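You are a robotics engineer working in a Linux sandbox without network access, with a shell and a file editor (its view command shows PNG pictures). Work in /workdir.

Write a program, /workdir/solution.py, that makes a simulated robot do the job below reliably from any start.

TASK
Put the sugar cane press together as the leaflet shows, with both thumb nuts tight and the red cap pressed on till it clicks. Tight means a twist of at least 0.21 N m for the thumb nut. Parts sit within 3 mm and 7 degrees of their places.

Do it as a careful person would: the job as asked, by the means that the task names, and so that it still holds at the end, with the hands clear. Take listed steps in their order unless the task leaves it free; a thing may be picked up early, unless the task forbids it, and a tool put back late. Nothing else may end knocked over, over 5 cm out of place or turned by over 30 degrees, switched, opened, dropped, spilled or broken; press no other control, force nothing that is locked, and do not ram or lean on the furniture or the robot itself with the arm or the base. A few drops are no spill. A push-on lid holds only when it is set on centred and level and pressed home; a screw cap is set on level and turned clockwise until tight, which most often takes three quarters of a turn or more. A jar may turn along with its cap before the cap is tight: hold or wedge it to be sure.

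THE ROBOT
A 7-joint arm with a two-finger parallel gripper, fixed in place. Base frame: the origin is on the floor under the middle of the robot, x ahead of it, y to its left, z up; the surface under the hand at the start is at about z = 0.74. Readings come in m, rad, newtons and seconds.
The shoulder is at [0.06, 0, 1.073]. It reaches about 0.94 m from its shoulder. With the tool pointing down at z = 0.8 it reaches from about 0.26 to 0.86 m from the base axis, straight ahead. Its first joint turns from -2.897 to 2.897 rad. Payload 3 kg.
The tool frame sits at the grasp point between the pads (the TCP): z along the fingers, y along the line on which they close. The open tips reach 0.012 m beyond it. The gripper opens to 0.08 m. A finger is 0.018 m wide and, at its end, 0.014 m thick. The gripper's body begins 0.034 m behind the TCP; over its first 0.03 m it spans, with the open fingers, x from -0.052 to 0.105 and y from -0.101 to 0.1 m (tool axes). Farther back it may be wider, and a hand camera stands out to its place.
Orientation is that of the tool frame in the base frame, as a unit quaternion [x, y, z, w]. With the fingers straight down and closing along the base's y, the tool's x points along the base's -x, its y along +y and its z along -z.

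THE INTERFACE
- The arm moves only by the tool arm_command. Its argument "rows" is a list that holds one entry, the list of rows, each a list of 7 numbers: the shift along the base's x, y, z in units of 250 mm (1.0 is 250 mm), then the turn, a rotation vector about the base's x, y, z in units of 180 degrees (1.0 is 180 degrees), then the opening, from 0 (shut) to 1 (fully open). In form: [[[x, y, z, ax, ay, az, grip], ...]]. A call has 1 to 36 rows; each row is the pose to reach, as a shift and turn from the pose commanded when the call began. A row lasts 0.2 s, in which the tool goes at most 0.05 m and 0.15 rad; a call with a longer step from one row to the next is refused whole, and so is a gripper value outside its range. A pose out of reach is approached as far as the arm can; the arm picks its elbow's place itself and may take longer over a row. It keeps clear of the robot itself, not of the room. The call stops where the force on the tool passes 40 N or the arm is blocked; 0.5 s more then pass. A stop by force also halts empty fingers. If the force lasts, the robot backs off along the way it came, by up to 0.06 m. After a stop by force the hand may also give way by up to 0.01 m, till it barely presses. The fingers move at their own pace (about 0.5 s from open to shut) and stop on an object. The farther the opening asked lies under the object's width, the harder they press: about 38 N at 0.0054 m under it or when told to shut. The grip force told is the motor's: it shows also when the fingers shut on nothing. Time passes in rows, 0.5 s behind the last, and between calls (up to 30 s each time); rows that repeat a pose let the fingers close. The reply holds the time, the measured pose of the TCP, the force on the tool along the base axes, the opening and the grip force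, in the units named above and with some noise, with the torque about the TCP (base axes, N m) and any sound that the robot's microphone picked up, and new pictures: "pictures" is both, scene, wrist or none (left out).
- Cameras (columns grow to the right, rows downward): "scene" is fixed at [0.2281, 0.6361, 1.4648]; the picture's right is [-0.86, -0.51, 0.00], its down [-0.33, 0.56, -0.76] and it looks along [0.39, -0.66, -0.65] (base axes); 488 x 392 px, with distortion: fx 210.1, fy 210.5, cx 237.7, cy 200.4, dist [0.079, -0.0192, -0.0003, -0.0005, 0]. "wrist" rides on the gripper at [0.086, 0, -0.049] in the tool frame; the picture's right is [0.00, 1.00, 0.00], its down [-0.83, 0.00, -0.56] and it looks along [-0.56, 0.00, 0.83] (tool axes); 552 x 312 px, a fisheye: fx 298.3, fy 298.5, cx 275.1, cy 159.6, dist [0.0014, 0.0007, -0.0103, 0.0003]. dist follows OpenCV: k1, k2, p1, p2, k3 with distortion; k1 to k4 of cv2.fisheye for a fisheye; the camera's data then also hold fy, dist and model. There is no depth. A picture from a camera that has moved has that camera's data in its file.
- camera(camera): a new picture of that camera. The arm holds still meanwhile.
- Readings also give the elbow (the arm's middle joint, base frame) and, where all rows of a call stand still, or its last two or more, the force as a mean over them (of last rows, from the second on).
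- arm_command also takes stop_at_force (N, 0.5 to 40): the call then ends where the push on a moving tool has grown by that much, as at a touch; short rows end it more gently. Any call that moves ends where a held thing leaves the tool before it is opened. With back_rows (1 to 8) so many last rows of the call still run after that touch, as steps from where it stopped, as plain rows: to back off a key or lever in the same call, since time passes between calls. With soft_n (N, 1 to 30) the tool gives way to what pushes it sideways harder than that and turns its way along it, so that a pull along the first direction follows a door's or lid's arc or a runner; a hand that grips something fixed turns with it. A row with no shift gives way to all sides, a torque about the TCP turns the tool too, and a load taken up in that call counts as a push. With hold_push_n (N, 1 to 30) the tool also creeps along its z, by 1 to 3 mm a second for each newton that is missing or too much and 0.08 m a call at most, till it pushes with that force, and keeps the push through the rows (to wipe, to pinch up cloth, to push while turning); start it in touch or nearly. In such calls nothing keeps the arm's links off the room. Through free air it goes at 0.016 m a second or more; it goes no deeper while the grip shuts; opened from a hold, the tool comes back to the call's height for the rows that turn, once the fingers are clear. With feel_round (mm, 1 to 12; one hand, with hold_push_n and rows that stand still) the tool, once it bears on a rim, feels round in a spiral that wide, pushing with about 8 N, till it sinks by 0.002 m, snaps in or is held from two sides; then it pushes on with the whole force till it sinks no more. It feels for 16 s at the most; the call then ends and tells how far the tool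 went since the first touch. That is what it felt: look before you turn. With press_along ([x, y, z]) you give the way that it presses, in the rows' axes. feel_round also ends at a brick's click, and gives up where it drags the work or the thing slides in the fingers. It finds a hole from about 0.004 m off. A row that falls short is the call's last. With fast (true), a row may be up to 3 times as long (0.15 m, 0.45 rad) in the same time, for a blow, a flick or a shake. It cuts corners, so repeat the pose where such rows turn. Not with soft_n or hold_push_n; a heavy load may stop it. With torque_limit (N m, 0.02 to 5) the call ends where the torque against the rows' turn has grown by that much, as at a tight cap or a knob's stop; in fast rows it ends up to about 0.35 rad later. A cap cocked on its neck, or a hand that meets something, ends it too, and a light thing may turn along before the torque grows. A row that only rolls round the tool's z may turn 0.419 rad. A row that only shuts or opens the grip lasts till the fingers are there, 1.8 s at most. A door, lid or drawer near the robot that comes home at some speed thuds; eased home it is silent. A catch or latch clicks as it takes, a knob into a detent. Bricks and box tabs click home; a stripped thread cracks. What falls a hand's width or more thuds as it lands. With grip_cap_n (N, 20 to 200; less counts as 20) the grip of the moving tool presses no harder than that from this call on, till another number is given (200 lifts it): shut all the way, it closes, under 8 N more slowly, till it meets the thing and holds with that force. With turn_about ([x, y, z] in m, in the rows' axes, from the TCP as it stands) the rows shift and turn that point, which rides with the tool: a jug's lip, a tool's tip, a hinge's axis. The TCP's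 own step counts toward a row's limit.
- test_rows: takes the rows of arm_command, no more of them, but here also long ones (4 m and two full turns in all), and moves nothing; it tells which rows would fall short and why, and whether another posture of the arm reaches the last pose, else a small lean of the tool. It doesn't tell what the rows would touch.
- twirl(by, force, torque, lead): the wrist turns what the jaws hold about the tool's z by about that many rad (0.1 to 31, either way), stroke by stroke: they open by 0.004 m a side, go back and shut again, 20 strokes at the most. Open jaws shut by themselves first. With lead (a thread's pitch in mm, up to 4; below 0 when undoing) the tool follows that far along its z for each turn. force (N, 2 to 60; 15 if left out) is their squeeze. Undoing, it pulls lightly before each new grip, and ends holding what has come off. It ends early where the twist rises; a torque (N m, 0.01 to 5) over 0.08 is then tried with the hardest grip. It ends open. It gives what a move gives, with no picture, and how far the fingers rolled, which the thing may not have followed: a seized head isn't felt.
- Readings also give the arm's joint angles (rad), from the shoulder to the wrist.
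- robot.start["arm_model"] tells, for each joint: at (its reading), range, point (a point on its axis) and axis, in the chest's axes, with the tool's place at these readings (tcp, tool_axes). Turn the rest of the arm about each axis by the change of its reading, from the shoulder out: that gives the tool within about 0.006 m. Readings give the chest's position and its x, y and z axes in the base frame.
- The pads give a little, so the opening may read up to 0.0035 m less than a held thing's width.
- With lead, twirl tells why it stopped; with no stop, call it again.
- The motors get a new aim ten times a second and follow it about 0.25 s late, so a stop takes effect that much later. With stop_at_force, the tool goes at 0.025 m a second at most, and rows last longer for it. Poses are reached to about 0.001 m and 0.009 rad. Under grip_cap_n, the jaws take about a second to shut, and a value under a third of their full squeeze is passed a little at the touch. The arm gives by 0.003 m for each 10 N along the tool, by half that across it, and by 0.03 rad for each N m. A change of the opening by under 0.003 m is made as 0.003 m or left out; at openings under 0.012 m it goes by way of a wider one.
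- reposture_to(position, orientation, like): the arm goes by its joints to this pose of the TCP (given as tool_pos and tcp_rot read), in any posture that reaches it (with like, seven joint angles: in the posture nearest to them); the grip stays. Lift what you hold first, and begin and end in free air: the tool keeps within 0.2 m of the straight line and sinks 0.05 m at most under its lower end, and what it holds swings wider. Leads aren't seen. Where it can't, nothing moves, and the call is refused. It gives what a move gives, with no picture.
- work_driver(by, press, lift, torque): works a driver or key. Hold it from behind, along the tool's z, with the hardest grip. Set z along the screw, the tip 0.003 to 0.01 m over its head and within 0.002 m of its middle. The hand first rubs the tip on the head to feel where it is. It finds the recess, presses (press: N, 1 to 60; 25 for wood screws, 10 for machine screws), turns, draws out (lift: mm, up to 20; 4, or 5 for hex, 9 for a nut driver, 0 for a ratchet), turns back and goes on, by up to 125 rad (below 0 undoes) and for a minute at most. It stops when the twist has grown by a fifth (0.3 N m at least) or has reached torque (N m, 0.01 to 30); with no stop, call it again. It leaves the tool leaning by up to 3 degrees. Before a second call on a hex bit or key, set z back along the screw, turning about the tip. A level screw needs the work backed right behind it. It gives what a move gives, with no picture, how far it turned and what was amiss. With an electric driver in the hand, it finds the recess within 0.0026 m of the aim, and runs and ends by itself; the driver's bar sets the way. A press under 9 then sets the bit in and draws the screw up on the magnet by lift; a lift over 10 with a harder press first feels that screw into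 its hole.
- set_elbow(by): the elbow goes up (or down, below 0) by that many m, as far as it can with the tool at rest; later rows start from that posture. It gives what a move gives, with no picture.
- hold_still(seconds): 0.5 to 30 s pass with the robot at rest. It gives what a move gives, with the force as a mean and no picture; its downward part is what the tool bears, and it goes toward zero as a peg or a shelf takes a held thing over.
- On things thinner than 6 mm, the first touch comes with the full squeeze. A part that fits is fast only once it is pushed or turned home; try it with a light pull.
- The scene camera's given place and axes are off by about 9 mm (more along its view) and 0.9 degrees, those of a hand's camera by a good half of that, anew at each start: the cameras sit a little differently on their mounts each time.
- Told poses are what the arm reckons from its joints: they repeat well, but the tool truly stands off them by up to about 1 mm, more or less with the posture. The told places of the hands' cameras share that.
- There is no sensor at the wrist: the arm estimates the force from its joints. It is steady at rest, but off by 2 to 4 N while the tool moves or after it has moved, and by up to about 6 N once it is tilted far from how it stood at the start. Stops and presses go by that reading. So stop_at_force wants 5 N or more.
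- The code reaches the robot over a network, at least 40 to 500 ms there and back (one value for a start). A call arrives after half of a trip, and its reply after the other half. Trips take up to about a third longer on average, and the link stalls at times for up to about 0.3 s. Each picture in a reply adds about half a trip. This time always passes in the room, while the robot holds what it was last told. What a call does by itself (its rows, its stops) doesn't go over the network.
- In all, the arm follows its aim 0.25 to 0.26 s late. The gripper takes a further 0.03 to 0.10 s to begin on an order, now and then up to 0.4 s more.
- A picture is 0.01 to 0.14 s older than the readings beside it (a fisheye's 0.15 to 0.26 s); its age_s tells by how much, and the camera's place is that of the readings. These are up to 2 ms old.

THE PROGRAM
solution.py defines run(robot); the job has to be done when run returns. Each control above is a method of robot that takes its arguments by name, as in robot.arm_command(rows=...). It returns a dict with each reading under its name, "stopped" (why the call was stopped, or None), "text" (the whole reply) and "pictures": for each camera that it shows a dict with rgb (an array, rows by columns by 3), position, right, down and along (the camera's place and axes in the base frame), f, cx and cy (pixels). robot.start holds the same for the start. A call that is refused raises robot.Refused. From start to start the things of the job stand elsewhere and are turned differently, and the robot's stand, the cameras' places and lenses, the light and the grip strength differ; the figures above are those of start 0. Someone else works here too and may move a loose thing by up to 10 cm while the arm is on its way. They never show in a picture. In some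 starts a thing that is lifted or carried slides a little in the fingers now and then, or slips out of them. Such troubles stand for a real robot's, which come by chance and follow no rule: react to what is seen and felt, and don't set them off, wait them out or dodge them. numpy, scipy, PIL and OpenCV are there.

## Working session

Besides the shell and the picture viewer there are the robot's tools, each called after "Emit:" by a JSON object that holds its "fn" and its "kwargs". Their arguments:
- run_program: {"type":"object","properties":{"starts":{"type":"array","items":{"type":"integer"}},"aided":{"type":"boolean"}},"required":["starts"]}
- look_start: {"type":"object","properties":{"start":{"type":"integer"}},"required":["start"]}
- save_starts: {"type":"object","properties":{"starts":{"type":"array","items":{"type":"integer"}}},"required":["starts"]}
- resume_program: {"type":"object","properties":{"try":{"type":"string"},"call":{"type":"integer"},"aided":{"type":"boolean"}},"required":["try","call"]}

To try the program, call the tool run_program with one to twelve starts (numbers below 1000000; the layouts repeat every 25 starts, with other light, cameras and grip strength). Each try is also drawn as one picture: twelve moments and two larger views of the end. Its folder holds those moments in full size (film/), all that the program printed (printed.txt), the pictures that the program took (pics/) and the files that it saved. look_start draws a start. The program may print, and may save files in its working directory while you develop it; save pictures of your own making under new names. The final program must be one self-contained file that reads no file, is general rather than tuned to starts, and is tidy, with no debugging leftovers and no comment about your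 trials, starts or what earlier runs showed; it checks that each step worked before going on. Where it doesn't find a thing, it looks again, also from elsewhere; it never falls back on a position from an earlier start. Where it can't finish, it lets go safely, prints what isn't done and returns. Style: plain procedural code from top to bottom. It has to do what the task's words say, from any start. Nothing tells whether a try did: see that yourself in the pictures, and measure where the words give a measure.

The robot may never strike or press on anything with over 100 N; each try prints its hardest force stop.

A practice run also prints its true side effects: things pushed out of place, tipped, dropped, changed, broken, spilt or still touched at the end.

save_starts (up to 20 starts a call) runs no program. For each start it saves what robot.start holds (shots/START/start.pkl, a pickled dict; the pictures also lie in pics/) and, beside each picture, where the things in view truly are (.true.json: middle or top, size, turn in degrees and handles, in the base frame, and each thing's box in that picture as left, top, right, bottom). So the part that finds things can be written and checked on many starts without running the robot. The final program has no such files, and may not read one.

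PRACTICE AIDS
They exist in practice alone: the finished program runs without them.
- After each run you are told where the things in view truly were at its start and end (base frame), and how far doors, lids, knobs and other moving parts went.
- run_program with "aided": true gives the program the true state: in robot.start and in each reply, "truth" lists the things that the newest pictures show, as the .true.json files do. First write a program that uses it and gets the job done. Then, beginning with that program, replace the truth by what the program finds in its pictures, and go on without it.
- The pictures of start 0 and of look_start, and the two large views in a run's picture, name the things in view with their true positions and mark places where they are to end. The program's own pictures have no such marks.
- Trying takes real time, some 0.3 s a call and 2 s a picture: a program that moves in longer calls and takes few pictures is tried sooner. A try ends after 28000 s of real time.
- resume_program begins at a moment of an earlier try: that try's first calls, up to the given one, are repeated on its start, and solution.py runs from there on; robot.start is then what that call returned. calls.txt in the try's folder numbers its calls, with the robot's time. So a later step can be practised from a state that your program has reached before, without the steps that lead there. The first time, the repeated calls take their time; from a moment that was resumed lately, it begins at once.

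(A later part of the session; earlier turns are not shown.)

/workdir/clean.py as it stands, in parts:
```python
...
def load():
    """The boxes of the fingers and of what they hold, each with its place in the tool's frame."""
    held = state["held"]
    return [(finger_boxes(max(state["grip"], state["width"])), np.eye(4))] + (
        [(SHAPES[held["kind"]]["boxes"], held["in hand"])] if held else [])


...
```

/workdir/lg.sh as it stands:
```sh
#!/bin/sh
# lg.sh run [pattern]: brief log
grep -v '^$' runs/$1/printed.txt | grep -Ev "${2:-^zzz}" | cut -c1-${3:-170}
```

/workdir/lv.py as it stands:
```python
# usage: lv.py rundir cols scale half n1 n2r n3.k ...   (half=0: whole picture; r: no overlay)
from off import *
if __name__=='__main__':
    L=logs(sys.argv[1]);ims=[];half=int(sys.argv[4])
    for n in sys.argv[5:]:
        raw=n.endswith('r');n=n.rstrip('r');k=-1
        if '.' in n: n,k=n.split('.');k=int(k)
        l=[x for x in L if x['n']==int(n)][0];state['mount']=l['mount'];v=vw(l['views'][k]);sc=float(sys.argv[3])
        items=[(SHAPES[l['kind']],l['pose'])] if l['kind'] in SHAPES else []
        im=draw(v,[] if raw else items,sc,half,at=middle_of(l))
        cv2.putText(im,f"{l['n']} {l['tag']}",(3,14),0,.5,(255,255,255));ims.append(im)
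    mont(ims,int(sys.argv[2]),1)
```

Emit:
{"fn": "run_program", "kwargs": {"starts": [117,118,119,120,121,122,123,124,100,103,104,112]}}

```text
start 117: the program ran to its end; ended at 1086 s after 372 calls; force stops 0; side effects: none; picture: runs/038_start117/film.png
truly, at the start (base frame, m): cane press base middle [0.582, 0.168, 0.807], turned -15.0 degrees; brass bush middle [0.669, 0.412, 0.75], turned 88.0 degrees; short roller middle [0.747, 0.542, 0.798], turned 28.0 degrees; spacer sleeve middle [0.547, 0.358, 0.776], turned -178.0 degrees; gear wheel middle [0.474, -0.217, 0.752], turned 104.0 degrees; brass bush middle [0.774, 0.177, 0.75], turned -171.0 degrees; drive roller middle [0.437, 0.342, 0.811], turned 175.0 degrees; spacer sleeve middle [0.6, 0.441, 0.776], turned -126.0 degrees; gear wheel middle [0.877, -0.25, 0.752], turned 25.0 degrees; top plate middle [0.583, -0.071, 0.746], turned -62.0 degrees; crank middle [0.756, -0.025, 0.771], turned -59.0 degrees; thumb nut middle [0.729, -0.215, 0.747], turned 1.0 degrees; thumb nut middle [0.613, -0.255, 0.747], turned -70.0 degrees; spindle cap middle [0.675, -0.161, 0.748], turned 161.0 degrees
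truly, at the end (base frame, m): cane press base middle [0.582, 0.168, 0.807], turned -15.0 degrees; short roller middle [0.562, 0.187, 0.82], turned 165.0 degrees; spacer sleeve middle [0.508, 0.202, 0.806], turned -92.0 degrees; gear wheel middle [0.561, 0.187, 0.868], turned -104.0 degrees; drive roller middle [0.608, 0.175, 0.833], turned 90.0 degrees; spacer sleeve middle [0.662, 0.161, 0.806], turned 170.0 degrees; gear wheel middle [0.608, 0.175, 0.868], turned 0.0 degrees; top plate middle [0.585, 0.181, 0.848], turned -15.0 degrees; crank middle [0.609, 0.133, 0.91], turned -89.0 degrees; thumb nut middle [0.663, 0.161, 0.861], turned 6.0 degrees; thumb nut middle [0.508, 0.201, 0.861], turned -126.0 degrees; spindle cap middle [0.608, 0.175, 0.903], turned -101.0 degrees; cane press leaflet middle [0.931, 0.251, 0.873], turned -90.0 degrees; roller holder middle [0.75, 0.395, 0.753], turned -90.0 degrees
 1040 held crank 0.56 d [-0.1 -0.1  0.1] rot [-0.   0.6 -0.1]  
103 1040 base base 0.87 d [0.6 0.1] 0.07
104 1044 down crank True from [ 23.8   0.4 170. ] to [ 24.    0.8 139.6] lean -0
105 1050 base base 0.80 d [-0.2 -0.4] -0.06
106 1050 check crank driv - shor - plat - cran 0.52 gear - gear 0.74 slee - slee - bush - bush - nut - nut 0.66
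107 1054 located cap 0.69/0.71 d [-0.2 -0.3] 0
108 1058 located cap 0.65/0.56 d [0.1 0.5] 0
109 1065 gripped cap w 21.1 lean 0 0.55 F 24 at [ 0.   0.  13.4]
110 1073 held cap 0.57 d [-0.9  0.   0.9] rot [-0.  1.  0.]  
111 1073 base base 0.64 d [-0.2  0. ] 0.08
112 1076 down cap True from [ 24.1  -0.5 169. ] to [ 24.4   0.  156. ] lean 1
  * 1078 heard snap
113 1078 down cap True from [ 24.4   0.  156. ] to [ 24.4   0.3 153.4] lean 1
114 1084 base base 0.77 d [0.3 0.2] -0.03
115 1084 check cap driv - shor - plat 0.72 cran 0.68 gear 0.75 gear 0.72 slee - slee - bush - bush - nut 0.57 nut 0.56 cap 0.67
The press is together.
END 1086 cpu 81
real 2293

start 118: the program ran to its end; ended at 1290 s after 400 calls; force stops 0; side effects: none; picture: runs/038_start118/film.png
truly, at the start (base frame, m): cane press base middle [0.706, 0.095, 0.807], turned 4.0 degrees; brass bush middle [0.641, 0.407, 0.75], turned -146.0 degrees; short roller middle [0.58, 0.283, 0.798], turned -109.0 degrees; spacer sleeve middle [0.646, 0.485, 0.776], turned -46.0 degrees; gear wheel middle [0.702, -0.038, 0.752], turned -107.0 degrees; brass bush middle [0.538, 0.045, 0.75], turned -148.0 degrees; drive roller middle [0.51, 0.406, 0.811], turned 43.0 degrees; spacer sleeve middle [0.607, 0.359, 0.776], turned 13.0 degrees; gear wheel middle [0.623, -0.228, 0.752], turned 26.0 degrees; top plate middle [0.452, -0.154, 0.746], turned 11.0 degrees; crank middle [0.74, -0.17, 0.771], turned -68.0 degrees; thumb nut middle [0.47, 0.085, 0.747], turned -37.0 degrees; thumb nut middle [0.743, -0.335, 0.747], turned -63.0 degrees; spindle cap middle [0.81, -0.14, 0.748], turned -91.0 degrees
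truly, at the end (base frame, m): cane press base middle [0.705, 0.095, 0.807], turned 4.0 degrees; short roller middle [0.681, 0.107, 0.82], turned -176.0 degrees; spacer sleeve middle [0.785, 0.113, 0.806], turned -102.0 degrees; gear wheel middle [0.729, 0.11, 0.868], turned -161.0 degrees; drive roller middle [0.728, 0.11, 0.833], turned -71.0 degrees; spacer sleeve middle [0.624, 0.103, 0.806], turned -25.0 degrees; gear wheel middle [0.681, 0.106, 0.868], turned -176.0 degrees; top plate middle [0.705, 0.108, 0.848], turned -176.0 degrees; crank middle [0.742, 0.07, 0.91], turned -71.0 degrees; thumb nut middle [0.625, 0.103, 0.861], turned -98.0 degrees; thumb nut middle [0.784, 0.114, 0.861], turned -103.0 degrees; spindle cap middle [0.728, 0.11, 0.903], turned -58.0 degrees; cane press leaflet middle [0.939, 0.13, 0.873], turned -90.0 degrees; roller holder middle [0.75, 0.345, 0.753], turned -90.0 degrees
 crank 0.54 d [-0.1 -0.1  0.1] rot [-0.  -0.3 -0.3]  
107 1233 base base 0.90 d [-0.5  0.1] 0.07
108 1238 down crank True from [ 24.2  -0.  169.7] to [ 24.3   0.6 140.2] lean 0
109 1244 base base 0.77 d [ 0.2 -0. ] 0.15
110 1244 check crank driv - shor - plat 0.46 cran 0.50 gear 0.77 gear 0.68 slee - slee - bush - nut 0.72 nut - bush -
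111 1249 located cap 0.77/0.79 d [-0.3  0.9] 0
112 1254 located cap 0.71/0.57 d [-0.3 -0.2] 0
113 1267 gripped cap w 21.0 lean 0 0.66 F 27 at [ 0.1 -0.1 13.6]
114 1273 held cap 0.67 d [-0.6 -0.   0.5] rot [0.  0.5 0. ]  
115 1273 base base 0.81 d [-0.2 -0.4] -0.14
116 1279 down cap True from [ 23.6   0.2 169. ] to [ 24.3   0.2 156. ] lean -0
  * 1280 heard snap
117 1280 down cap True from [ 24.3   0.2 156. ] to [ 24.8   0.2 154.8] lean -1
118 1286 base base 0.73 d [0.4 0.2] 0.04
119 1286 check cap driv - shor - plat 0.59 cran 0.52 gear 0.71 gear 0.84 slee - slee - bush - nut 0.69 nut 0.70 cap 0.67 bush -
The press is together.
END 1290 cpu 78
real 2505

start 119: the program ran to its end; ended at 1224 s after 421 calls; force stops 0; side effects: none; picture: runs/038_start119/film.png
truly, at the start (base frame, m): cane press base middle [0.522, 0.017, 0.807], turned 178.0 degrees; brass bush middle [0.529, 0.364, 0.75], turned -84.0 degrees; short roller middle [0.624, 0.219, 0.798], turned -84.0 degrees; spacer sleeve middle [0.573, 0.123, 0.776], turned 176.0 degrees; gear wheel middle [0.784, -0.15, 0.752], turned 4.0 degrees; brass bush middle [0.587, 0.282, 0.75], turned -28.0 degrees; drive roller middle [0.769, 0.374, 0.811], turned 35.0 degrees; spacer sleeve middle [0.675, 0.275, 0.776], turned 32.0 degrees; gear wheel middle [0.707, -0.026, 0.752], turned 51.0 degrees; top plate middle [0.648, -0.218, 0.746], turned -113.0 degrees; crank middle [0.764, 0.093, 0.771], turned 180.0 degrees; thumb nut middle [0.786, -0.295, 0.747], turned -136.0 degrees; thumb nut middle [0.875, -0.213, 0.747], turned 46.0 degrees; spindle cap middle [0.779, -0.242, 0.748], turned -19.0 degrees
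truly, at the end (base frame, m): cane press base middle [0.521, 0.017, 0.807], turned 178.0 degrees; short roller middle [0.544, 0.003, 0.82], turned 178.0 degrees; spacer sleeve middle [0.6, 0.0, 0.806], turned -86.0 degrees; gear wheel middle [0.497, 0.003, 0.868], turned 13.0 degrees; drive roller middle [0.497, 0.003, 0.833], turned 13.0 degrees; spacer sleeve middle [0.441, 0.006, 0.806], turned 162.0 degrees; gear wheel middle [0.545, 0.002, 0.868], turned -92.0 degrees; top plate middle [0.521, 0.003, 0.848], turned 178.0 degrees; crank middle [0.487, 0.045, 0.909], turned 103.0 degrees; thumb nut middle [0.601, 0.0, 0.861], turned 138.0 degrees; thumb nut middle [0.441, 0.006, 0.861], turned 23.0 degrees; spindle cap middle [0.497, 0.003, 0.903], turned 19.0 degrees
5 gripped crank w 23.1 lean 0 0.59 F 45 at [-0.2  0.4 13.7]
118 1171 held crank 0.78 d [-0.3  0.   0.1] rot [ 0.  -0.   0.1]  
119 1171 base base 0.85 d [ 0.1 -0.3] 0.17
120 1178 down crank True from [ 24.4  -0.2 168.9] to [ 24.    0.2 139.6] lean 0
121 1184 base base 0.90 d [0.5 0.1] -0.09
122 1184 check crank driv - shor - plat 0.66 cran 0.78 gear 0.89 gear 0.72 slee - slee - bush - bush - nut - nut 0.69
123 1191 located cap 0.63/0.63 d [-0.   0.7] 0
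124 1195 located cap 0.66/0.56 d [-0.3 -0.1] 0
125 1204 gripped cap w 20.9 lean 0 0.63 F 45 at [-0.1  0.2 13.8]
126 1210 held cap 0.59 d [-0.2  0.1 -0. ] rot [-0.  -0.4 -0. ]  
127 1210 base base 0.90 d [-0.4 -0.3] 0.01
  * 1214 heard snap
128 1214 down cap True from [ 24.4   0.2 169.1] to [ 23.9   0.1 154.8] lean 1
129 1221 base base 0.85 d [-0.3  0.1] -0.04
130 1221 check cap driv - shor 0.58 plat 0.52 cran 0.54 gear 0.80 gear 0.76 slee - slee - bush - bush - nut 0.57 nut 0.55 cap 0.76
The press is together.
END 1224 cpu 93
real 2433

start 120: the program ran to its end; ended at 1151 s after 435 calls; force stops 0; side effects: none; picture: runs/038_start120/film.png
truly, at the start (base frame, m): cane press base middle [0.634, 0.103, 0.807], turned -88.0 degrees; brass bush middle [0.465, -0.017, 0.75], turned 33.0 degrees; short roller middle [0.521, 0.475, 0.798], turned -150.0 degrees; spacer sleeve middle [0.498, 0.242, 0.776], turned -137.0 degrees; gear wheel middle [0.709, -0.213, 0.752], turned -178.0 degrees; brass bush middle [0.758, 0.159, 0.75], turned -70.0 degrees; drive roller middle [0.643, 0.525, 0.811], turned -110.0 degrees; spacer sleeve middle [0.657, 0.328, 0.776], turned 139.0 degrees; gear wheel middle [0.823, -0.278, 0.752], turned 50.0 degrees; top plate middle [0.432, -0.252, 0.746], turned -141.0 degrees; crank middle [0.778, -0.036, 0.771], turned -130.0 degrees; thumb nut middle [0.476, -0.111, 0.747], turned 73.0 degrees; thumb nut middle [0.58, -0.263, 0.747], turned -82.0 degrees; spindle cap middle [0.655, -0.064, 0.748], turned -38.0 degrees
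truly, at the end (base frame, m): cane press base middle [0.633, 0.103, 0.807], turned -88.0 degrees; short roller middle [0.647, 0.128, 0.82], turned -88.0 degrees; spacer sleeve middle [0.645, 0.183, 0.806], turned -145.0 degrees; gear wheel middle [0.647, 0.128, 0.868], turned -89.0 degrees; drive roller middle [0.649, 0.08, 0.833], turned -74.0 degrees; spacer sleeve middle [0.65, 0.023, 0.806], turned 152.0 degrees; gear wheel middle [0.649, 0.08, 0.868], turned -163.0 degrees; top plate middle [0.648, 0.104, 0.848], turned -88.0 degrees; crank middle [0.608, 0.069, 0.909], turned -164.0 degrees; thumb nut middle [0.645, 0.184, 0.861], turned 82.0 degrees; thumb nut middle [0.649, 0.024, 0.861], turned -75.0 degrees; spindle cap middle [0.649, 0.08, 0.903], turned -77.0 degrees; cane press leaflet middle [0.946, 0.165, 0.873], turned -88.0 degrees; roller holder middle [0.75, 0.345, 0.753], turned -90.0 degrees
lee - bush - nut - nut 0.59 bush -
115 1087 located cap 0.67/0.65 d [0.4 0.4] 0
116 1104 located cap 0.53/0.69 d [-0.4 -1.2] 0
117 1109 gripped cap w 20.9 lean -20 0.60 F 42 at [ 3.9  0.1 17.7]
118 1112 held cap 0.55 d [-0.2  0.   0. ] rot [ 0. -0. -0.]  
119 1118 set down cap [ 650.6 -133.5    8. ] up 1.00 yaw -30 tilt 0 lean -20
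120 1122 located cap 0.59/0.60 d [2.1 1.5] 0
121 1126 located cap 0.62/0.52 d [-0.5 -0.4] 0
122 1136 gripped cap w 20.9 lean -0 0.56 F 42 at [ 0.   0.3 13.6]
123 1140 held cap 0.60 d [-0.   0.  -0.1] rot [-0.  -0.4  0. ]  
124 1140 base base 0.74 d [ 0.4 -0.3] -0.35
125 1143 down cap True from [ 23.6  -0.1 170.2] to [ 23.4   0.3 156. ] lean -0
  * 1144 heard snap
126 1144 down cap True from [ 23.4   0.3 156. ] to [ 23.4   0.7 155. ] lean -1
127 1148 base base 0.74 d [ 0.1 -0.1] 0.37
128 1148 check cap driv - shor - plat 0.68 cran 0.30 gear 0.81 gear 0.68 slee - slee - bush - nut 0.49 nut 0.62 cap 0.71 bush -
The press is together.
END 1151 cpu 100
real 2364

start 121: the program ran to its end; ended at 1284 s after 436 calls; force stops 0; side effects: none; picture: runs/038_start121/film.png
truly, at the start (base frame, m): cane press base middle [0.638, 0.098, 0.807], turned -94.0 degrees; brass bush middle [0.71, -0.052, 0.75], turned 148.0 degrees; short roller middle [0.827, 0.466, 0.798], turned 108.0 degrees; spacer sleeve middle [0.727, 0.24, 0.776], turned 12.0 degrees; gear wheel middle [0.817, -0.244, 0.752], turned 161.0 degrees; brass bush middle [0.58, 0.379, 0.75], turned -35.0 degrees; drive roller middle [0.677, 0.571, 0.811], turned -141.0 degrees; spacer sleeve middle [0.483, 0.345, 0.776], turned -20.0 degrees; gear wheel middle [0.794, 0.074, 0.752], turned -94.0 degrees; top plate middle [0.448, 0.044, 0.746], turned -76.0 degrees; crank middle [0.732, -0.143, 0.771], turned 174.0 degrees; thumb nut middle [0.542, -0.058, 0.747], turned 17.0 degrees; thumb nut middle [0.807, -0.072, 0.747], turned 151.0 degrees; spindle cap middle [0.627, -0.224, 0.748], turned 86.0 degrees
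truly, at the end (base frame, m): cane press base middle [0.637, 0.098, 0.807], turned -94.0 degrees; short roller middle [0.654, 0.121, 0.82], turned -95.0 degrees; spacer sleeve middle [0.645, 0.017, 0.806], turned 58.0 degrees; gear wheel middle [0.649, 0.074, 0.868], turned -79.0 degrees; drive roller middle [0.65, 0.073, 0.833], turned -79.0 degrees; spacer sleeve middle [0.657, 0.176, 0.806], turned -47.0 degrees; gear wheel middle [0.653, 0.121, 0.868], turned -5.0 degrees; top plate middle [0.651, 0.098, 0.848], turned -94.0 degrees; crank middle [0.608, 0.066, 0.91], turned -169.0 degrees; thumb nut middle [0.657, 0.177, 0.861], turned 39.0 degrees; thumb nut middle [0.645, 0.017, 0.861], turned 171.0 degrees; spindle cap middle [0.65, 0.073, 0.903], turned 170.0 degrees; cane press leaflet middle [0.939, 0.13, 0.873], turned -90.0 degrees; roller holder middle [0.75, 0.345, 0.753], turned -90.0 degrees
 tilt 110 lean -25
117 1216 located cap 0.69/0.68 d [ 3.6 -3.8] 1 up -0.0
118 1221 located cap 0.66/0.71 d [ 0.8 -0.6] 0 up -0.0
119 1229 gripped cap w 20.7 lean -20 0.76 F 39 at [-9.3  0.  12.1]
120 1234 held cap 0.76 d [ 0.5  0.  -0.2] rot [-0.  -0.1 -0. ]  
121 1243 set down cap [ 636.4 -164.3    8. ] up 1.00 yaw 20 tilt 25 lean 45
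122 1248 located cap 0.72/0.73 d [-1.7  1.2] 0
123 1252 located cap 0.69/0.58 d [ 0. -0.] 0
124 1263 gripped cap w 21.1 lean -0 0.60 F 38 at [-0.4  0.1 14.1]
125 1268 held cap 0.68 d [-0.1  0.  -0. ] rot [-0.  -0.2  0. ]  
126 1268 base base 0.76 d [-0.6 -0.2] 0.12
127 1274 down cap True from [ 24.2   0.5 169.1] to [ 23.9   1.4 155.7] lean -0
  * 1275 heard snap
128 1275 down cap True from [ 23.9   1.4 155.7] to [ 23.6   0.7 154.6] lean -0
129 1281 base base 0.70 d [0.5 0. ] 0.13
130 1281 check cap driv - shor - plat 0.68 cran 0.36 gear 0.79 slee - slee - bush - bush - nut 0.64 nut 0.58 gear 0.75 cap 0.76
The press is together.
END 1284 cpu 87
real 2503

start 122: the program ran to its end; ended at 1310 s after 474 calls; force stops 0; side effects: none; picture: runs/038_start122/film.png
truly, at the start (base frame, m): cane press base middle [0.727, 0.033, 0.807], turned 106.0 degrees; brass bush middle [0.638, 0.268, 0.75], turned -77.0 degrees; short roller middle [0.562, 0.169, 0.798], turned -74.0 degrees; spacer sleeve middle [0.759, 0.372, 0.776], turned -30.0 degrees; gear wheel middle [0.565, -0.055, 0.752], turned 178.0 degrees; brass bush middle [0.577, 0.05, 0.75], turned -117.0 degrees; drive roller middle [0.652, 0.34, 0.811], turned 89.0 degrees; spacer sleeve middle [0.416, 0.108, 0.776], turned -32.0 degrees; gear wheel middle [0.755, -0.168, 0.752], turned -57.0 degrees; top plate middle [0.55, -0.44, 0.746], turned 85.0 degrees; crank middle [0.507, -0.186, 0.771], turned -155.0 degrees; thumb nut middle [0.718, -0.454, 0.747], turned 83.0 degrees; thumb nut middle [0.851, -0.355, 0.747], turned 87.0 degrees; spindle cap middle [0.619, -0.355, 0.748], turned -41.0 degrees
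truly, at the end (base frame, m): cane press base middle [0.727, 0.033, 0.807], turned 106.0 degrees; short roller middle [0.72, 0.006, 0.82], turned -74.0 degrees; spacer sleeve middle [0.691, 0.105, 0.806], turned -33.0 degrees; gear wheel middle [0.721, 0.006, 0.868], turned 105.0 degrees; drive roller middle [0.707, 0.052, 0.833], turned -149.0 degrees; gear wheel middle [0.708, 0.052, 0.868], turned -58.0 degrees; top plate middle [0.714, 0.029, 0.848], turned -74.0 degrees; crank middle [0.744, 0.074, 0.909], turned 31.0 degrees; thumb nut middle [0.736, -0.048, 0.861], turned -173.0 degrees; thumb nut middle [0.691, 0.106, 0.861], turned -2.0 degrees; spindle cap middle [0.707, 0.052, 0.903], turned 16.0 degrees; cane press leaflet middle [0.939, 0.03, 0.873], turned -90.0 degrees; roller holder middle [0.75, 0.245, 0.753], turned -90.0 degrees
 1259 gripped crank w 23.1 lean -1 0.48 F 39 at [-0.1  0.7 13.2]
125 1269 held crank 0.49 d [-0.1 -0.1  0.2] rot [ 0.   0.7 -0. ]  
126 1269 base base 0.83 d [-0.3  0.1] 0.05
127 1273 down crank True from [ 24.5   0.1 168.5] to [ 23.9  -0.5 139.5] lean -0
128 1279 base base 0.84 d [ 0.2 -0. ] 0.07
129 1279 check crank shor - plat 0.57 cran 0.62 gear - gear 0.71 slee - bush - nut - nut 0.64 bush - driv - slee -
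130 1284 located cap 0.70/0.74 d [ 0.3 -0.4] 0
131 1288 located cap 0.64/0.59 d [-0.1  0.4] 0
132 1294 gripped cap w 20.9 lean -0 0.59 F 39 at [ 0.1 -0.  13.8]
133 1299 held cap 0.67 d [-0.7  0.   0.5] rot [ 0.   0.2 -0. ]  
134 1299 base base 0.79 d [-0.5 -0.1] 0.07
  * 1302 heard snap
135 1302 down cap True from [ 24.2  -0.4 169.2] to [ 24.1  -0.6 154.8] lean -0
136 1308 base base 0.77 d [ 0.8 -0.1] -0.05
137 1308 check cap shor - plat 0.62 cran 0.47 gear 0.87 gear 0.79 slee - bush - nut - nut 0.65 cap 0.70 bush - driv - slee -
The press is together.
END 1310 cpu 92
real 2499

start 123: the program ran to its end; ended at 1161 s after 414 calls; force stops 0; side effects: none; picture: runs/038_start123/film.png
truly, at the start (base frame, m): cane press base middle [0.501, 0.151, 0.807], turned -178.0 degrees; brass bush middle [0.601, 0.436, 0.75], turned -150.0 degrees; short roller middle [0.652, 0.283, 0.798], turned 61.0 degrees; spacer sleeve middle [0.671, 0.144, 0.776], turned 141.0 degrees; gear wheel middle [0.769, 0.012, 0.752], turned -64.0 degrees; brass bush middle [0.447, 0.284, 0.75], turned 148.0 degrees; drive roller middle [0.785, 0.474, 0.811], turned -25.0 degrees; spacer sleeve middle [0.583, 0.338, 0.776], turned 79.0 degrees; gear wheel middle [0.494, -0.242, 0.752], turned 92.0 degrees; top plate middle [0.583, -0.364, 0.746], turned -147.0 degrees; crank middle [0.861, -0.134, 0.771], turned -158.0 degrees; thumb nut middle [0.511, -0.006, 0.747], turned -43.0 degrees; thumb nut middle [0.902, -0.201, 0.747], turned 12.0 degrees; spindle cap middle [0.569, -0.008, 0.748], turned 92.0 degrees
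truly, at the end (base frame, m): cane press base middle [0.501, 0.151, 0.807], turned -178.0 degrees; short roller middle [0.525, 0.138, 0.82], turned 2.0 degrees; spacer sleeve middle [0.422, 0.134, 0.806], turned 152.0 degrees; gear wheel middle [0.477, 0.137, 0.868], turned -74.0 degrees; drive roller middle [0.478, 0.136, 0.833], turned -165.0 degrees; spacer sleeve middle [0.581, 0.14, 0.806], turned 30.0 degrees; gear wheel middle [0.525, 0.138, 0.868], turned 91.0 degrees; top plate middle [0.502, 0.138, 0.848], turned -178.0 degrees; crank middle [0.467, 0.178, 0.91], turned 105.0 degrees; thumb nut middle [0.582, 0.14, 0.861], turned -178.0 degrees; thumb nut middle [0.422, 0.135, 0.861], turned 147.0 degrees; spindle cap middle [0.478, 0.137, 0.903], turned 85.0 degrees
 d [ 0.9 -0.1] 0
118 1089 located cap 0.63/0.81 d [0.1 1.7] 0
  * joints [-2.3 -0.7  2.4  2.2  1.   0.5 -2.1]
119 1097 gripped cap w 21.0 lean 0 0.30 F 33 at [-0.4  0.1 14.2]
  forget cap [570.3  -6.2   8. ] up 1.00 yaw 0 w 21.0
Setback: the cap does not sit in the fingers as planned
120 1124 base base 0.76 d [-0.9 -1.2] -0.12
121 1124 stock base cpu 0 missing [] cap 0.81 [569.9  -8.3   8. ] up 1.00 yaw 0
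122 1131 located cap 0.78/0.80 d [ 0.3 -0.2] 0
123 1138 located cap 0.60/0.64 d [0.1 1.1] 0
124 1145 gripped cap w 20.8 lean -0 0.40 F 33 at [ 0.1  0.1 13.8]
125 1149 held cap 0.35 d [-0.2 -0.  -0.1] rot [-0.  -0.5 -0. ]  
126 1149 base base 0.77 d [0.6 0.2] 0.07
  * 1152 heard snap
127 1152 down cap True from [ 24.1  -0.1 168.8] to [ 23.7  -0.5 154.6] lean -0
128 1158 base base 0.90 d [-0.3 -0.2] -0.02
129 1158 check cap driv 0.43 shor 0.65 plat 0.74 cran 0.75 gear 0.83 gear 0.78 slee - slee - bush - bush - nut 0.72 nut 0.70 cap 0.68
The press is together.
END 1161 cpu 72
real 2283

start 124: the program ran to its end; ended at 1078 s after 401 calls; force stops 0; side effects: none; picture: runs/038_start124/film.png
truly, at the start (base frame, m): cane press base middle [0.672, 0.001, 0.807], turned -33.0 degrees; brass bush middle [0.578, 0.174, 0.75], turned -126.0 degrees; short roller middle [0.45, 0.245, 0.798], turned 138.0 degrees; spacer sleeve middle [0.493, 0.171, 0.776], turned 38.0 degrees; gear wheel middle [0.478, -0.225, 0.752], turned 49.0 degrees; brass bush middle [0.452, 0.377, 0.75], turned 101.0 degrees; drive roller middle [0.642, 0.205, 0.761], turned 99.0 degrees; spacer sleeve middle [0.436, 0.041, 0.776], turned 45.0 degrees; gear wheel middle [0.666, -0.331, 0.752], turned -49.0 degrees; top plate middle [0.575, -0.255, 0.746], turned -90.0 degrees; crank middle [0.739, -0.213, 0.771], turned 68.0 degrees; thumb nut middle [0.761, -0.363, 0.747], turned 144.0 degrees; thumb nut middle [0.69, -0.455, 0.747], turned 164.0 degrees; spindle cap middle [0.871, -0.248, 0.748], turned -63.0 degrees
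truly, at the end (base frame, m): cane press base middle [0.671, 0.001, 0.807], turned -33.0 degrees; short roller middle [0.659, 0.027, 0.82], turned 57.0 degrees; spacer sleeve middle [0.746, -0.031, 0.806], turned -55.0 degrees; gear wheel middle [0.659, 0.026, 0.868], turned 146.0 degrees; drive roller middle [0.699, 0.0, 0.833], turned 72.0 degrees; spacer sleeve middle [0.612, 0.056, 0.806], turned 112.0 degrees; gear wheel middle [0.699, 0.0, 0.868], turned -108.0 degrees; top plate middle [0.678, 0.013, 0.848], turned 147.0 degrees; crank middle [0.686, -0.04, 0.91], turned -108.0 degrees; thumb nut middle [0.746, -0.031, 0.861], turned 96.0 degrees; thumb nut middle [0.612, 0.056, 0.861], turned 65.0 degrees; spindle cap middle [0.699, 0.0, 0.903], turned 37.0 degrees; cane press leaflet middle [0.942, 0.049, 0.873], turned -91.0 degrees; roller holder middle [0.762, 0.239, 0.753], turned -80.0 degrees
110 1022 check crank shor - plat 0.40 cran 0.59 gear - gear 0.65 slee - slee - bush - bush - nut - nut 0.63 driv -
111 1026 located cap 0.64/0.65 d [ 0.1 -0.4] 0
112 1032 located cap 0.59/0.47 d [0.6 0.7] 0
113 1038 gripped cap w 20.8 lean -25 0.70 F 31 at [ 4.5 -0.  17.9]
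114 1042 held cap 0.65 d [-0.5 -0.   0.3] rot [-0.  -0.8 -0. ]  
115 1048 set down cap [ 661.7 -264.5    8. ] up 1.00 yaw 10 tilt 0 lean -25
116 1051 located cap 0.64/0.63 d [0.2 0.2] -0
117 1055 located cap 0.54/0.57 d [ 0.5 -0.6] -0
118 1062 gripped cap w 21.0 lean 0 0.60 F 32 at [ 0.   0.  13.1]
119 1069 held cap 0.72 d [-0.2 -0.   0. ] rot [ 0. -1.  0.]  
120 1069 base base 0.68 d [ 0.5 -0.1] 0.00
  * 1071 heard snap
121 1071 down cap True from [ 23.7  -0.1 169.1] to [ 23.6   0.2 154.4] lean 0
122 1076 base base 0.74 d [-0.4 -0.2] -0.14
123 1076 check cap shor - plat 0.73 cran 0.57 gear 0.73 gear 0.55 slee - slee - bush - bush - nut 0.50 nut 0.41 cap 0.74 driv -
The press is together.
END 1078 cpu 130
real 2285

start 100: the program ran to its end; ended at 1528 s after 716 calls; force stops 0; side effects: none; picture: runs/038_start100/film.png
truly, at the start (base frame, m): cane press base middle [0.635, -0.002, 0.807], turned -85.0 degrees; brass bush middle [0.574, 0.178, 0.75], turned 131.0 degrees; short roller middle [0.811, 0.319, 0.761], turned 112.0 degrees; spacer sleeve middle [0.515, 0.196, 0.776], turned 125.0 degrees; gear wheel middle [0.471, -0.23, 0.752], turned 119.0 degrees; brass bush middle [0.499, 0.314, 0.75], turned 110.0 degrees; drive roller middle [0.716, 0.438, 0.811], turned -159.0 degrees; spacer sleeve middle [0.547, 0.354, 0.776], turned -108.0 degrees; gear wheel middle [0.766, -0.23, 0.752], turned 83.0 degrees; top plate middle [0.668, -0.238, 0.746], turned -79.0 degrees; crank middle [0.782, -0.074, 0.771], turned -134.0 degrees; thumb nut middle [0.483, -0.079, 0.747], turned 144.0 degrees; thumb nut middle [0.526, -0.372, 0.747], turned 39.0 degrees; spindle cap middle [0.727, -0.413, 0.748], turned 29.0 degrees
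truly, at the end (base frame, m): cane press base middle [0.635, -0.002, 0.807], turned -85.0 degrees; brass bush middle [0.651, -0.025, 0.767], turned -114.0 degrees; short roller middle [0.612, 0.07, 0.779], turned 32.0 degrees; spacer sleeve middle [0.515, 0.196, 0.776], turned 125.0 degrees; gear wheel middle [0.471, -0.23, 0.752], turned 119.0 degrees; brass bush middle [0.644, 0.019, 0.778], turned 18.0 degrees; drive roller middle [0.453, 0.061, 0.762], turned -180.0 degrees; spacer sleeve middle [0.547, 0.354, 0.776], turned -108.0 degrees; gear wheel middle [0.766, -0.23, 0.752], turned 83.0 degrees; top plate middle [0.668, -0.238, 0.746], turned -79.0 degrees; crank middle [0.782, -0.074, 0.771], turned -134.0 degrees; thumb nut middle [0.483, -0.079, 0.747], turned 144.0 degrees; thumb nut middle [0.526, -0.372, 0.747], turned 39.0 degrees; spindle cap middle [0.727, -0.413, 0.748], turned 29.0 degrees; cane press leaflet middle [0.939, 0.03, 0.873], turned -90.0 degrees
 stock base cpu 4 missing ['bush']  DOUBT bush 0.34 0.20 [ 963.2 -393.5   13.9] up 0.48 yaw -93; bush 0.27 0.16 [ 935.4 -432.1   13.9] up 0.48 yaw 35
84 1400 absent bush bush 0.31
Setback: no bush is in sight
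85 1421 base base 0.71 d [1.  0.1] 0.08
86 1421 stock base cpu 0 missing ['bush'] 
  * joints [-0.5 -0.2  1.4  2.   0.2  1.6 -0.1]
  * joints [-1.4 -0.8  2.2  1.1  0.6  1.9 -0.2]
87 1499 base base 0.60 d [-0.9 -0.2] -0.03
88 1499 stock base cpu 8 missing ['bush']  DOUBT bush 0.42 0.26 [ 952.4 -387.1   13.9] up 0.48 yaw -62; bush 0.33 0.23 [ 936.8 -422.6   13.9] up 0.48 yaw -4; bush 0.35 0.20 [ 922.7 -402.4   13.9] up 0.48 yaw -63
  * joints [-2.1 -0.8  2.   1.4  0.8  1.6  0.1]
  * 1519 out of reach, approached as far as the arm can row 12 (row 12: joint 1 at its end (1 is at the shoulder); short by 0.031 m and 0.052 rad)
Setback: a move fell short (None)
Not done: bush, short roller, drive roller, sleeve, sleeve, plate, nut, nut, gear, gear, crank, cap
END 1528 cpu 256
real 2363

start 103: the program ran to its end; ended at 1134 s after 360 calls; force stops 0; side effects: none; picture: runs/038_start103/film.png
truly, at the start (base frame, m): cane press base middle [0.636, 0.15, 0.807], turned -90.0 degrees; brass bush middle [0.518, 0.221, 0.75], turned -133.0 degrees; short roller middle [0.769, 0.233, 0.798], turned -174.0 degrees; spacer sleeve middle [0.596, 0.482, 0.776], turned -78.0 degrees; gear wheel middle [0.697, -0.27, 0.752], turned 156.0 degrees; brass bush middle [0.661, 0.397, 0.75], turned -7.0 degrees; drive roller middle [0.543, 0.36, 0.811], turned -136.0 degrees; spacer sleeve middle [0.472, 0.391, 0.776], turned 172.0 degrees; gear wheel middle [0.441, 0.185, 0.752], turned -77.0 degrees; top plate middle [0.518, -0.055, 0.746], turned -16.0 degrees; crank middle [0.783, -0.072, 0.771], turned -58.0 degrees; thumb nut middle [0.661, -0.08, 0.747], turned -24.0 degrees; thumb nut middle [0.552, -0.185, 0.747], turned -147.0 degrees; spindle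 cap middle [0.739, -0.174, 0.748], turned 178.0 degrees
truly, at the end (base frame, m): cane press base middle [0.635, 0.15, 0.807], turned -90.0 degrees; short roller middle [0.65, 0.174, 0.82], turned 90.0 degrees; spacer sleeve middle [0.649, 0.07, 0.806], turned -117.0 degrees; gear wheel middle [0.65, 0.126, 0.868], turned -164.0 degrees; drive roller middle [0.65, 0.126, 0.833], turned -74.0 degrees; spacer sleeve middle [0.649, 0.23, 0.806], turned 152.0 degrees; gear wheel middle [0.65, 0.174, 0.868], turned -90.0 degrees; top plate middle [0.649, 0.151, 0.848], turned 90.0 degrees; crank middle [0.609, 0.115, 0.909], turned -164.0 degrees; thumb nut middle [0.649, 0.07, 0.861], turned 36.0 degrees; thumb nut middle [0.649, 0.23, 0.861], turned -129.0 degrees; spindle cap middle [0.649, 0.126, 0.903], turned -163.0 degrees; cane press leaflet middle [0.93, 0.237, 0.873], turned -92.0 degrees; roller holder middle [0.75, 0.395, 0.753], turned -90.0 degrees
] 0
96 1072 gripped crank w 23.1 lean 0 0.58 F 41 at [ 0.2 -0.3 13.5]
97 1085 held crank 0.68 d [-0.1  0.1  0. ] rot [-0.   0.9  0.2]  
98 1085 base base 0.86 d [-0.1 -0.5] 0.12
99 1089 down crank True from [ 24.5  -0.3 169.4] to [ 23.8  -0.2 139.8] lean 0
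100 1094 base base 0.87 d [0.1 0.3] -0.06
101 1094 check crank driv - shor - plat 0.66 cran 0.50 gear 0.86 gear 0.74 slee - slee - bush - bush - nut 0.52 nut 0.68
102 1104 located cap 0.80/0.80 d [0.6 0.2] 0
103 1108 located cap 0.72/0.59 d [0.3 0.3] 0
104 1117 gripped cap w 21.1 lean 0 0.62 F 41 at [-0.2 -0.  13.8]
105 1122 held cap 0.61 d [-0.1  0.1 -0. ] rot [ 0.  -0.8 -0. ]  
106 1122 base base 0.80 d [0.  0.1] 0.03
  * 1126 heard snap
107 1126 down cap True from [ 23.9   0.3 169.4] to [ 23.6   0.6 154.4] lean 0
108 1131 base base 0.78 d [-0.2 -0.7] 0.16
109 1131 check cap driv - shor - plat 0.73 cran 0.54 gear 0.83 gear 0.75 slee - slee - bush - bush - nut 0.58 nut 0.66 cap 0.81
The press is together.
END 1134 cpu 69
real 2343

start 104: the program ran to its end; ended at 1018 s after 399 calls; force stops 0; side effects: none; picture: runs/038_start104/film.png
truly, at the start (base frame, m): cane press base middle [0.549, 0.076, 0.807], turned -115.0 degrees; brass bush middle [0.721, 0.065, 0.75], turned 95.0 degrees; short roller middle [0.787, 0.171, 0.798], turned -121.0 degrees; spacer sleeve middle [0.548, 0.28, 0.776], turned -155.0 degrees; gear wheel middle [0.646, -0.134, 0.752], turned -169.0 degrees; brass bush middle [0.773, 0.072, 0.75], turned 104.0 degrees; drive roller middle [0.478, 0.268, 0.811], turned 56.0 degrees; spacer sleeve middle [0.712, 0.404, 0.776], turned 24.0 degrees; gear wheel middle [0.739, -0.014, 0.752], turned 159.0 degrees; top plate middle [0.538, -0.251, 0.746], turned 67.0 degrees; crank middle [0.758, -0.223, 0.771], turned -152.0 degrees; thumb nut middle [0.733, -0.401, 0.747], turned 158.0 degrees; thumb nut middle [0.908, -0.218, 0.747], turned -74.0 degrees; spindle cap middle [0.748, -0.088, 0.748], turned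 33.0 degrees
truly, at the end (base frame, m): cane press base middle [0.548, 0.076, 0.807], turned -116.0 degrees; short roller middle [0.572, 0.091, 0.82], turned -116.0 degrees; gear wheel middle [0.571, 0.091, 0.868], turned -116.0 degrees; drive roller middle [0.55, 0.049, 0.833], turned 79.0 degrees; spacer sleeve middle [0.525, -0.003, 0.806], turned -52.0 degrees; gear wheel middle [0.55, 0.049, 0.868], turned 169.0 degrees; top plate middle [0.561, 0.07, 0.848], turned 64.0 degrees; crank middle [0.508, 0.057, 0.909], turned 169.0 degrees; thumb nut middle [0.595, 0.142, 0.861], turned 130.0 degrees; thumb nut middle [0.526, -0.002, 0.861], turned -102.0 degrees; spindle cap middle [0.55, 0.049, 0.903], turned 37.0 degrees; roller holder middle [0.75, 0.295, 0.753], turned -90.0 degrees
111 970 gripped crank w 23.2 lean -0 0.54 F 29 at [ 0.  -0.3 13.7]
112 976 held crank 0.59 d [-0.2  0.1  0.1] rot [-0.   0.9  0.1]  
113 976 base base 0.73 d [-0.2 -0.4] 0.18
114 979 down crank True from [ 23.5  -0.4 169.5] to [ 23.4   0.8 139.7] lean 0
115 984 base base 0.86 d [0.3 0.5] -0.01
116 984 check crank driv - shor - plat 0.69 cran 0.61 gear 0.60 gear 0.85 slee - slee - bush - bush - nut 0.63 nut 0.43
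117 992 located cap 0.68/0.66 d [0.  0.3] 0
118 995 located cap 0.63/0.58 d [-0.5  0.3] 0
119 1004 gripped cap w 21.2 lean -0 0.55 F 29 at [ 0.3  0.  13.3]
120 1008 held cap 0.62 d [-0.6  0.1  0.5] rot [-0.   0.1  0. ]  
121 1008 base base 0.79 d [-0.2  0.1] -0.10
  * 1011 heard snap
122 1011 down cap True from [ 23.9  -0.2 169.4] to [ 23.9   0.4 154.4] lean -0
123 1016 base base 0.84 d [ 0.7 -0.4] 0.03
124 1016 check cap driv - shor - plat 0.70 cran 0.41 gear 0.68 gear 0.79 slee - slee - bush - bush - nut 0.65 nut 0.43 cap 0.80
The press is together.
END 1018 cpu 77
real 2176

start 112: the program ran to its end; ended at 1114 s after 441 calls; force stops 0; side effects: none; picture: runs/038_start112/film.png
truly, at the start (base frame, m): cane press base middle [0.634, 0.013, 0.807], turned -84.0 degrees; brass bush middle [0.479, 0.206, 0.75], turned 117.0 degrees; short roller middle [0.77, 0.159, 0.798], turned -169.0 degrees; spacer sleeve middle [0.586, 0.208, 0.776], turned -57.0 degrees; gear wheel middle [0.5, -0.155, 0.752], turned -87.0 degrees; brass bush middle [0.853, 0.374, 0.75], turned -154.0 degrees; drive roller middle [0.79, 0.054, 0.811], turned -112.0 degrees; spacer sleeve middle [0.759, 0.48, 0.776], turned 26.0 degrees; gear wheel middle [0.712, -0.416, 0.752], turned -90.0 degrees; top plate middle [0.563, -0.291, 0.746], turned 167.0 degrees; crank middle [0.749, -0.156, 0.771], turned 172.0 degrees; thumb nut middle [0.771, -0.015, 0.747], turned -83.0 degrees; thumb nut middle [0.756, -0.252, 0.747], turned -73.0 degrees; spindle cap middle [0.58, -0.162, 0.748], turned 84.0 degrees
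truly, at the end (base frame, m): cane press base middle [0.634, 0.013, 0.807], turned -84.0 degrees; short roller middle [0.645, 0.038, 0.82], turned 6.0 degrees; spacer sleeve middle [0.639, 0.093, 0.806], turned -61.0 degrees; gear wheel middle [0.645, 0.037, 0.868], turned 6.0 degrees; drive roller middle [0.65, -0.01, 0.833], turned -69.0 degrees; spacer sleeve middle [0.656, -0.065, 0.806], turned -58.0 degrees; gear wheel middle [0.651, -0.01, 0.868], turned 22.0 degrees; top plate middle [0.648, 0.014, 0.848], turned -84.0 degrees; crank middle [0.611, -0.025, 0.909], turned -159.0 degrees; thumb nut middle [0.639, 0.094, 0.861], turned 149.0 degrees; thumb nut middle [0.656, -0.065, 0.861], turned 128.0 degrees; spindle cap middle [0.65, -0.01, 0.903], turned 70.0 degrees; cane press leaflet middle [0.94, 0.12, 0.873], turned -90.0 degrees; roller holder middle [0.75, 0.295, 0.753], turned -90.0 degrees
 crank 0.78 d [-0.2  0.1  0. ] rot [0.  0.2 0.3]  
124 1068 base base 0.79 d [ 0.  -0.3] -0.05
125 1071 down crank True from [ 23.7  -0.4 169.3] to [ 24.1   0.4 139.9] lean -1
126 1076 base base 0.85 d [0.2 0.4] 0.05
127 1076 check crank driv - shor - plat 0.76 cran 0.56 gear 0.90 gear 0.61 slee - slee - bush - bush - nut 0.61 nut 0.60
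128 1086 located cap 0.64/0.62 d [-0.  -0.3] 0
129 1093 located cap 0.66/0.60 d [0.3 0.2] 0
130 1099 gripped cap w 20.9 lean 0 0.62 F 27 at [-0.3  0.2 13.7]
131 1103 held cap 0.70 d [-0.8 -0.   0.7] rot [0.  0.9 0. ]  
132 1103 base base 0.85 d [-0.3 -0. ] -0.08
133 1106 down cap True from [ 24.1  -0.  169. ] to [ 24.2   0.7 155.6] lean -0
  * 1107 heard snap
134 1107 down cap True from [ 24.2   0.7 155.6] to [ 23.6   0.8 154.6] lean -0
135 1112 base base 0.78 d [ 0.  -0.7] 0.00
136 1112 check cap driv - shor - plat 0.63 cran 0.36 gear 0.78 gear 0.73 slee - slee - bush - bush - nut 0.58 nut 0.64 cap 0.77
The press is together.
END 1114 cpu 88
real 2254
```

```bash
cd /workdir; F='twirl|base base 0.[5-9]|located [a-z ]* 0.[5-9]./0.[5-9]|twist at the|check|gripped.* 0.[5-9]. F|down.*lean -?[01]$|held [a-z ]*0.[5-9].*\]  $|square|heard snap|together|END|real|stock base cpu [0-9]* missing \[\] leaflet'; echo "$F" > filt.txt; ./lg.sh 038_start100 'twirl|base base 0.[5-9]|joints' 210 | head -75; python3 - <<'E'
import json
for s in (24,0):
    print([ (t['name'],t['centre'],t['yaw']) for t in json.load(open(f'/workdir/shots/{s}/pics/000_scene.true.json'))['things'] if 'holder' in t['name']])
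E
```

```text
1 72 stock base cpu 34 missing [] leaflet 0.84; holder 0.90; drive roller 0.75; short roller 0.68 [800.3 314.9  22.2] up 0.00 yaw 22; plate 0.79; crank 0.75; gear 0.78; gear 0.71; sleeve 0.73; sleeve 0.59; bush
2 106 located bush 0.86/0.86 d [0.6 0.8] 0
3 109 located bush 0.81/0.86 d [-0.3  0.5] 0
4 118 gripped bush w 27.2 lean 0 0.87 F 26 at [-0.1  0.2 23.8]
5 127 held bush 0.84 d [-0.1  0.  -0. ] rot [ 0. -0. -0.]  
7 130 down bush True from [-23.9  -0.   30.9] to [-24.1   0.5  16.6] lean 0
9 136 check bush bush 0.82
10 140 located bush 0.78/0.79 d [ 0.2 -0.1] 0
11 145 located bush 0.69/0.81 d [ 0.2 -0.6] 0
12 153 gripped bush w 27.4 lean -0 0.80 F 26 at [-0.2  0.1 22.5]
13 161 held bush 0.82 d [-0.   0.1  0.1] rot [-0.  -0.1 -0. ]  
15 164 down bush True from [23.8 -0.  31.4] to [23.4 -0.3 16.7] lean -0
17 169 check bush bush 0.84 bush 0.80
18 174 located short roller 0.71/0.71 d [0.6 0.6] 0 up 0.0
19 181 located short roller 0.66/0.55 d [ 0.3 -0.1] -0 up 0.0
20 190 gripped short roller w 11.2 lean 0 0.31 F 25 at [ 3.6 -0.1  3.4]
21 199 held short roller 0.31 d [ 9.5 -0.   1.5] rot [-0.  -6.6  0. ] SLID WIDE
22 207 set down short roller [531.3 541.5  22.2] up -0.00 yaw -30 tilt 90 lean 7
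23 212 located short roller 0.59/0.58 d [-8.6  5.9] -0 up -0.0
24 221 located short roller 0.51/0.60 d [-0.7  0.3] 0 up -0.0
25 231 gripped short roller w 8.0 lean 45 0.57 F 26 at [76.8  0.4 79.2]
26 241 held short roller 0.59 d [ 0.1  0.  -0.1] rot [ 0.  -1.3  0. ]  
28 244 down short roller True from [-24.    0.1  43.1] to [-24.1  -0.3  23.2] lean -45
30 250 check short roller shor 0.74 bush 0.72 bush -
31 258 located drive roller 0.10/0.10 d [ 0.5 -1.6] 32
  forget drive roller [715.6 438.4  48.8] up 1.00 yaw 22 w 80.0
Setback: the drive roller does not show clearly where it was
32 270 stock base cpu 4 missing [] drive roller 0.60 [671.1 459.6  22.2] up 0.00 yaw 149
33 277 located drive roller 0.55/0.56 d [-0.1  0.7] -0 up 0.0
34 286 located drive roller 0.51/0.50 d [-1.  -0.3] -0 up 0.0
35 296 gripped drive roller w 11.2 lean 45 0.55 F 26 at [80.5  0.2 83.8]
36 307 held drive roller 0.25 d [-0.   0.   0.1] rot [  0.  -13.4   0. ] SLID WIDE
37 307 base base 0.46 d [0.6 0.3] 0.01
38 313 down drive roller False from [23.7  0.4 43. ] to [24.3  1.3 17.3] lean -32
Setback: the drive roller meets no seat
39 323 held drive roller 0.13 d [-0.1 -0.   0.6] rot [ 0.  -1.8  0. ] SLID WIDE
40 332 set down drive roller [451.3  40.2  48.8] up 1.00 yaw 90 tilt 2 lean -28
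  forget drive roller [451.3  40.2  48.8] up 1.00 yaw 90 w 17.2
42 349 absent short roller shor 0.21
  forget short roller [646.9  23.   69.8] up 1.00 yaw -175 w 17.2
43 349 stock base cpu 22 missing ['drive roller'] short roller 0.47 [617.1  62.8  36.2] up 0.00 yaw 116 DOUBT drive roller 0.24 0.17 [452.3  55.9  22.2] up 0.00 yaw 17; drive roller 0.18 0.15 [750.  -99.2  48.8
45 391 absent bush bush 0.30
  forget bush [645.9  22.9  29.5] up 1.00 yaw -135 w 17.2
46 391 stock base cpu 22 missing ['bush'] drive roller 0.58 [452.4  82.1  22.2] up 0.00 yaw -90
48 491 stock base cpu 7 missing ['bush']  DOUBT bush 0.47 0.30 [ 958.7 -437.5   13.9] up 0.48 yaw 57; bush 0.41 0.25 [ 937.  -414.3   13.9] up 0.48 yaw -54; bush 0.38 0.25 [ 954.2 -387.    13.9] up 0.48 yaw -64
49 518 stock base cpu 4 missing ['bush']  DOUBT bush 0.39 0.24 [ 954.7 -404.8   13.9] up 0.48 yaw -52; bush 0.33 0.19 [ 951.2 -433.3   13.9] up 0.48 yaw 2
50 537 absent bush bush 0.32
Setback: no bush is in sight
52 558 stock base cpu 0 missing ['bush'] 
54 635 stock base cpu 9 missing ['bush']  DOUBT bush 0.38 0.25 [ 945.2 -424.8   13.9] up 0.48 yaw 34; bush 0.40 0.23 [ 936.  -414.6   13.9] up 0.48 yaw -60; bush 0.37 0.23 [ 951.7 -387.7   13.9] up 0.48 yaw -62
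55 664 stock base cpu 4 missing ['bush']  DOUBT bush 0.43 0.25 [ 957.1 -435.    13.9] up 0.48 yaw 39; bush 0.38 0.22 [ 952.4 -404.8   13.9] up 0.48 yaw -54
56 683 absent bush bush 0.32
Setback: no bush is in sight
58 704 stock base cpu 0 missing ['bush'] 
60 780 stock base cpu 11 missing ['bush']  DOUBT bush 0.39 0.26 [ 953.2 -387.1   13.9] up 0.48 yaw -67; bush 0.39 0.25 [ 944.2 -423.1   13.9] up 0.48 yaw 35; bush 0.35 0.20 [ 946. -402.   14.] up 0.00 yaw 20
61 812 stock base cpu 5 missing ['bush']  DOUBT bush 0.39 0.24 [ 961.4 -404.1   13.9] up 0.48 yaw -6; bush 0.35 0.20 [ 955.2 -435.6   13.9] up 0.48 yaw 21
62 831 absent bush bush 0.34
Setback: no bush is in sight
64 852 stock base cpu 0 missing ['bush'] 
66 930 stock base cpu 4 missing ['bush']  DOUBT bush 0.46 0.29 [ 951.7 -388.6   13.9] up 0.48 yaw -64; bush 0.35 0.22 [ 939.4 -426.2   13.9] up 0.48 yaw 10
  * 946 out of reach, approached as far as the arm can row 12 (row 12: joint 1 at its end (1 is at the shoulder); short by 0.032 m and 0.052 rad)
Setback: a move fell short (None)
67 964 stock base cpu 3 missing ['bush']  DOUBT bush 0.37 0.24 [ 954.1 -394.3   13.9] up 0.48 yaw -98
68 979 stock base cpu 5 missing ['bush']  DOUBT bush 0.41 0.25 [ 952.2 -404.4   13.9] up 0.48 yaw -58; bush 0.33 0.19 [ 954.2 -437.2   13.9] up 0.48 yaw 16
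70 1059 stock base cpu 9 missing ['bush']  DOUBT bush 0.39 0.26 [ 936.2 -426.3   13.9] up 0.48 yaw 22; bush 0.38 0.24 [ 953.3 -386.7   13.9] up 0.48 yaw -62; bush 0.34 0.19 [ 924.3 -400.9   13.9] up 0.48 yaw 12
71 1088 stock base cpu 3 missing ['bush']  DOUBT bush 0.39 0.23 [ 951.5 -428.6   13.9] up 0.48 yaw 33; bush 0.33 0.20 [ 952.3 -401.2   13.9] up 0.48 yaw -66
72 1106 absent bush bush 0.23
Setback: no bush is in sight
74 1127 stock base cpu 0 missing ['bush'] 
76 1208 stock base cpu 9 missing ['bush']  DOUBT bush 0.43 0.28 [ 950.6 -388.7   13.9] up 0.48 yaw -61; bush 0.46 0.27 [ 947.7 -405.2   13.9] up 0.48 yaw -51; bush 0.35 0.24 [ 938.8 -433.4   13.9] up 0.48 yaw 2
77 1236 stock base cpu 3 missing ['bush']  DOUBT bush 0.36 0.21 [ 963.3 -429.8   13.9] up 0.48 yaw 16; bush 0.35 0.21 [ 956.7 -397.5   13.9] up 0.48 yaw -77
78 1254 absent bush bush 0.21
Setback: no bush is in sight
80 1275 stock base cpu 0 missing ['bush'] 
82 1355 stock base cpu 6 missing ['bush']  DOUBT bush 0.39 0.25 [ 951.3 -387.7   13.9] up 0.48 yaw -61; bush 0.34 0.23 [ 941.8 -423.3   13.9] up 0.48 yaw 20; bush 0.34 0.20 [ 923.7 -403.9   13.9] up 0.48 yaw 5
[]
[]
```

```bash
cd /workdir && python3 lv.py 038_start100 3 1 0 19 20 21 23 31r 34 35 36 39 2>&1 | tail -1; python3 -c "
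import cv2;print(cv2.imread('pics/m.png').shape)"
```

```text
(936, 1656, 3)
```

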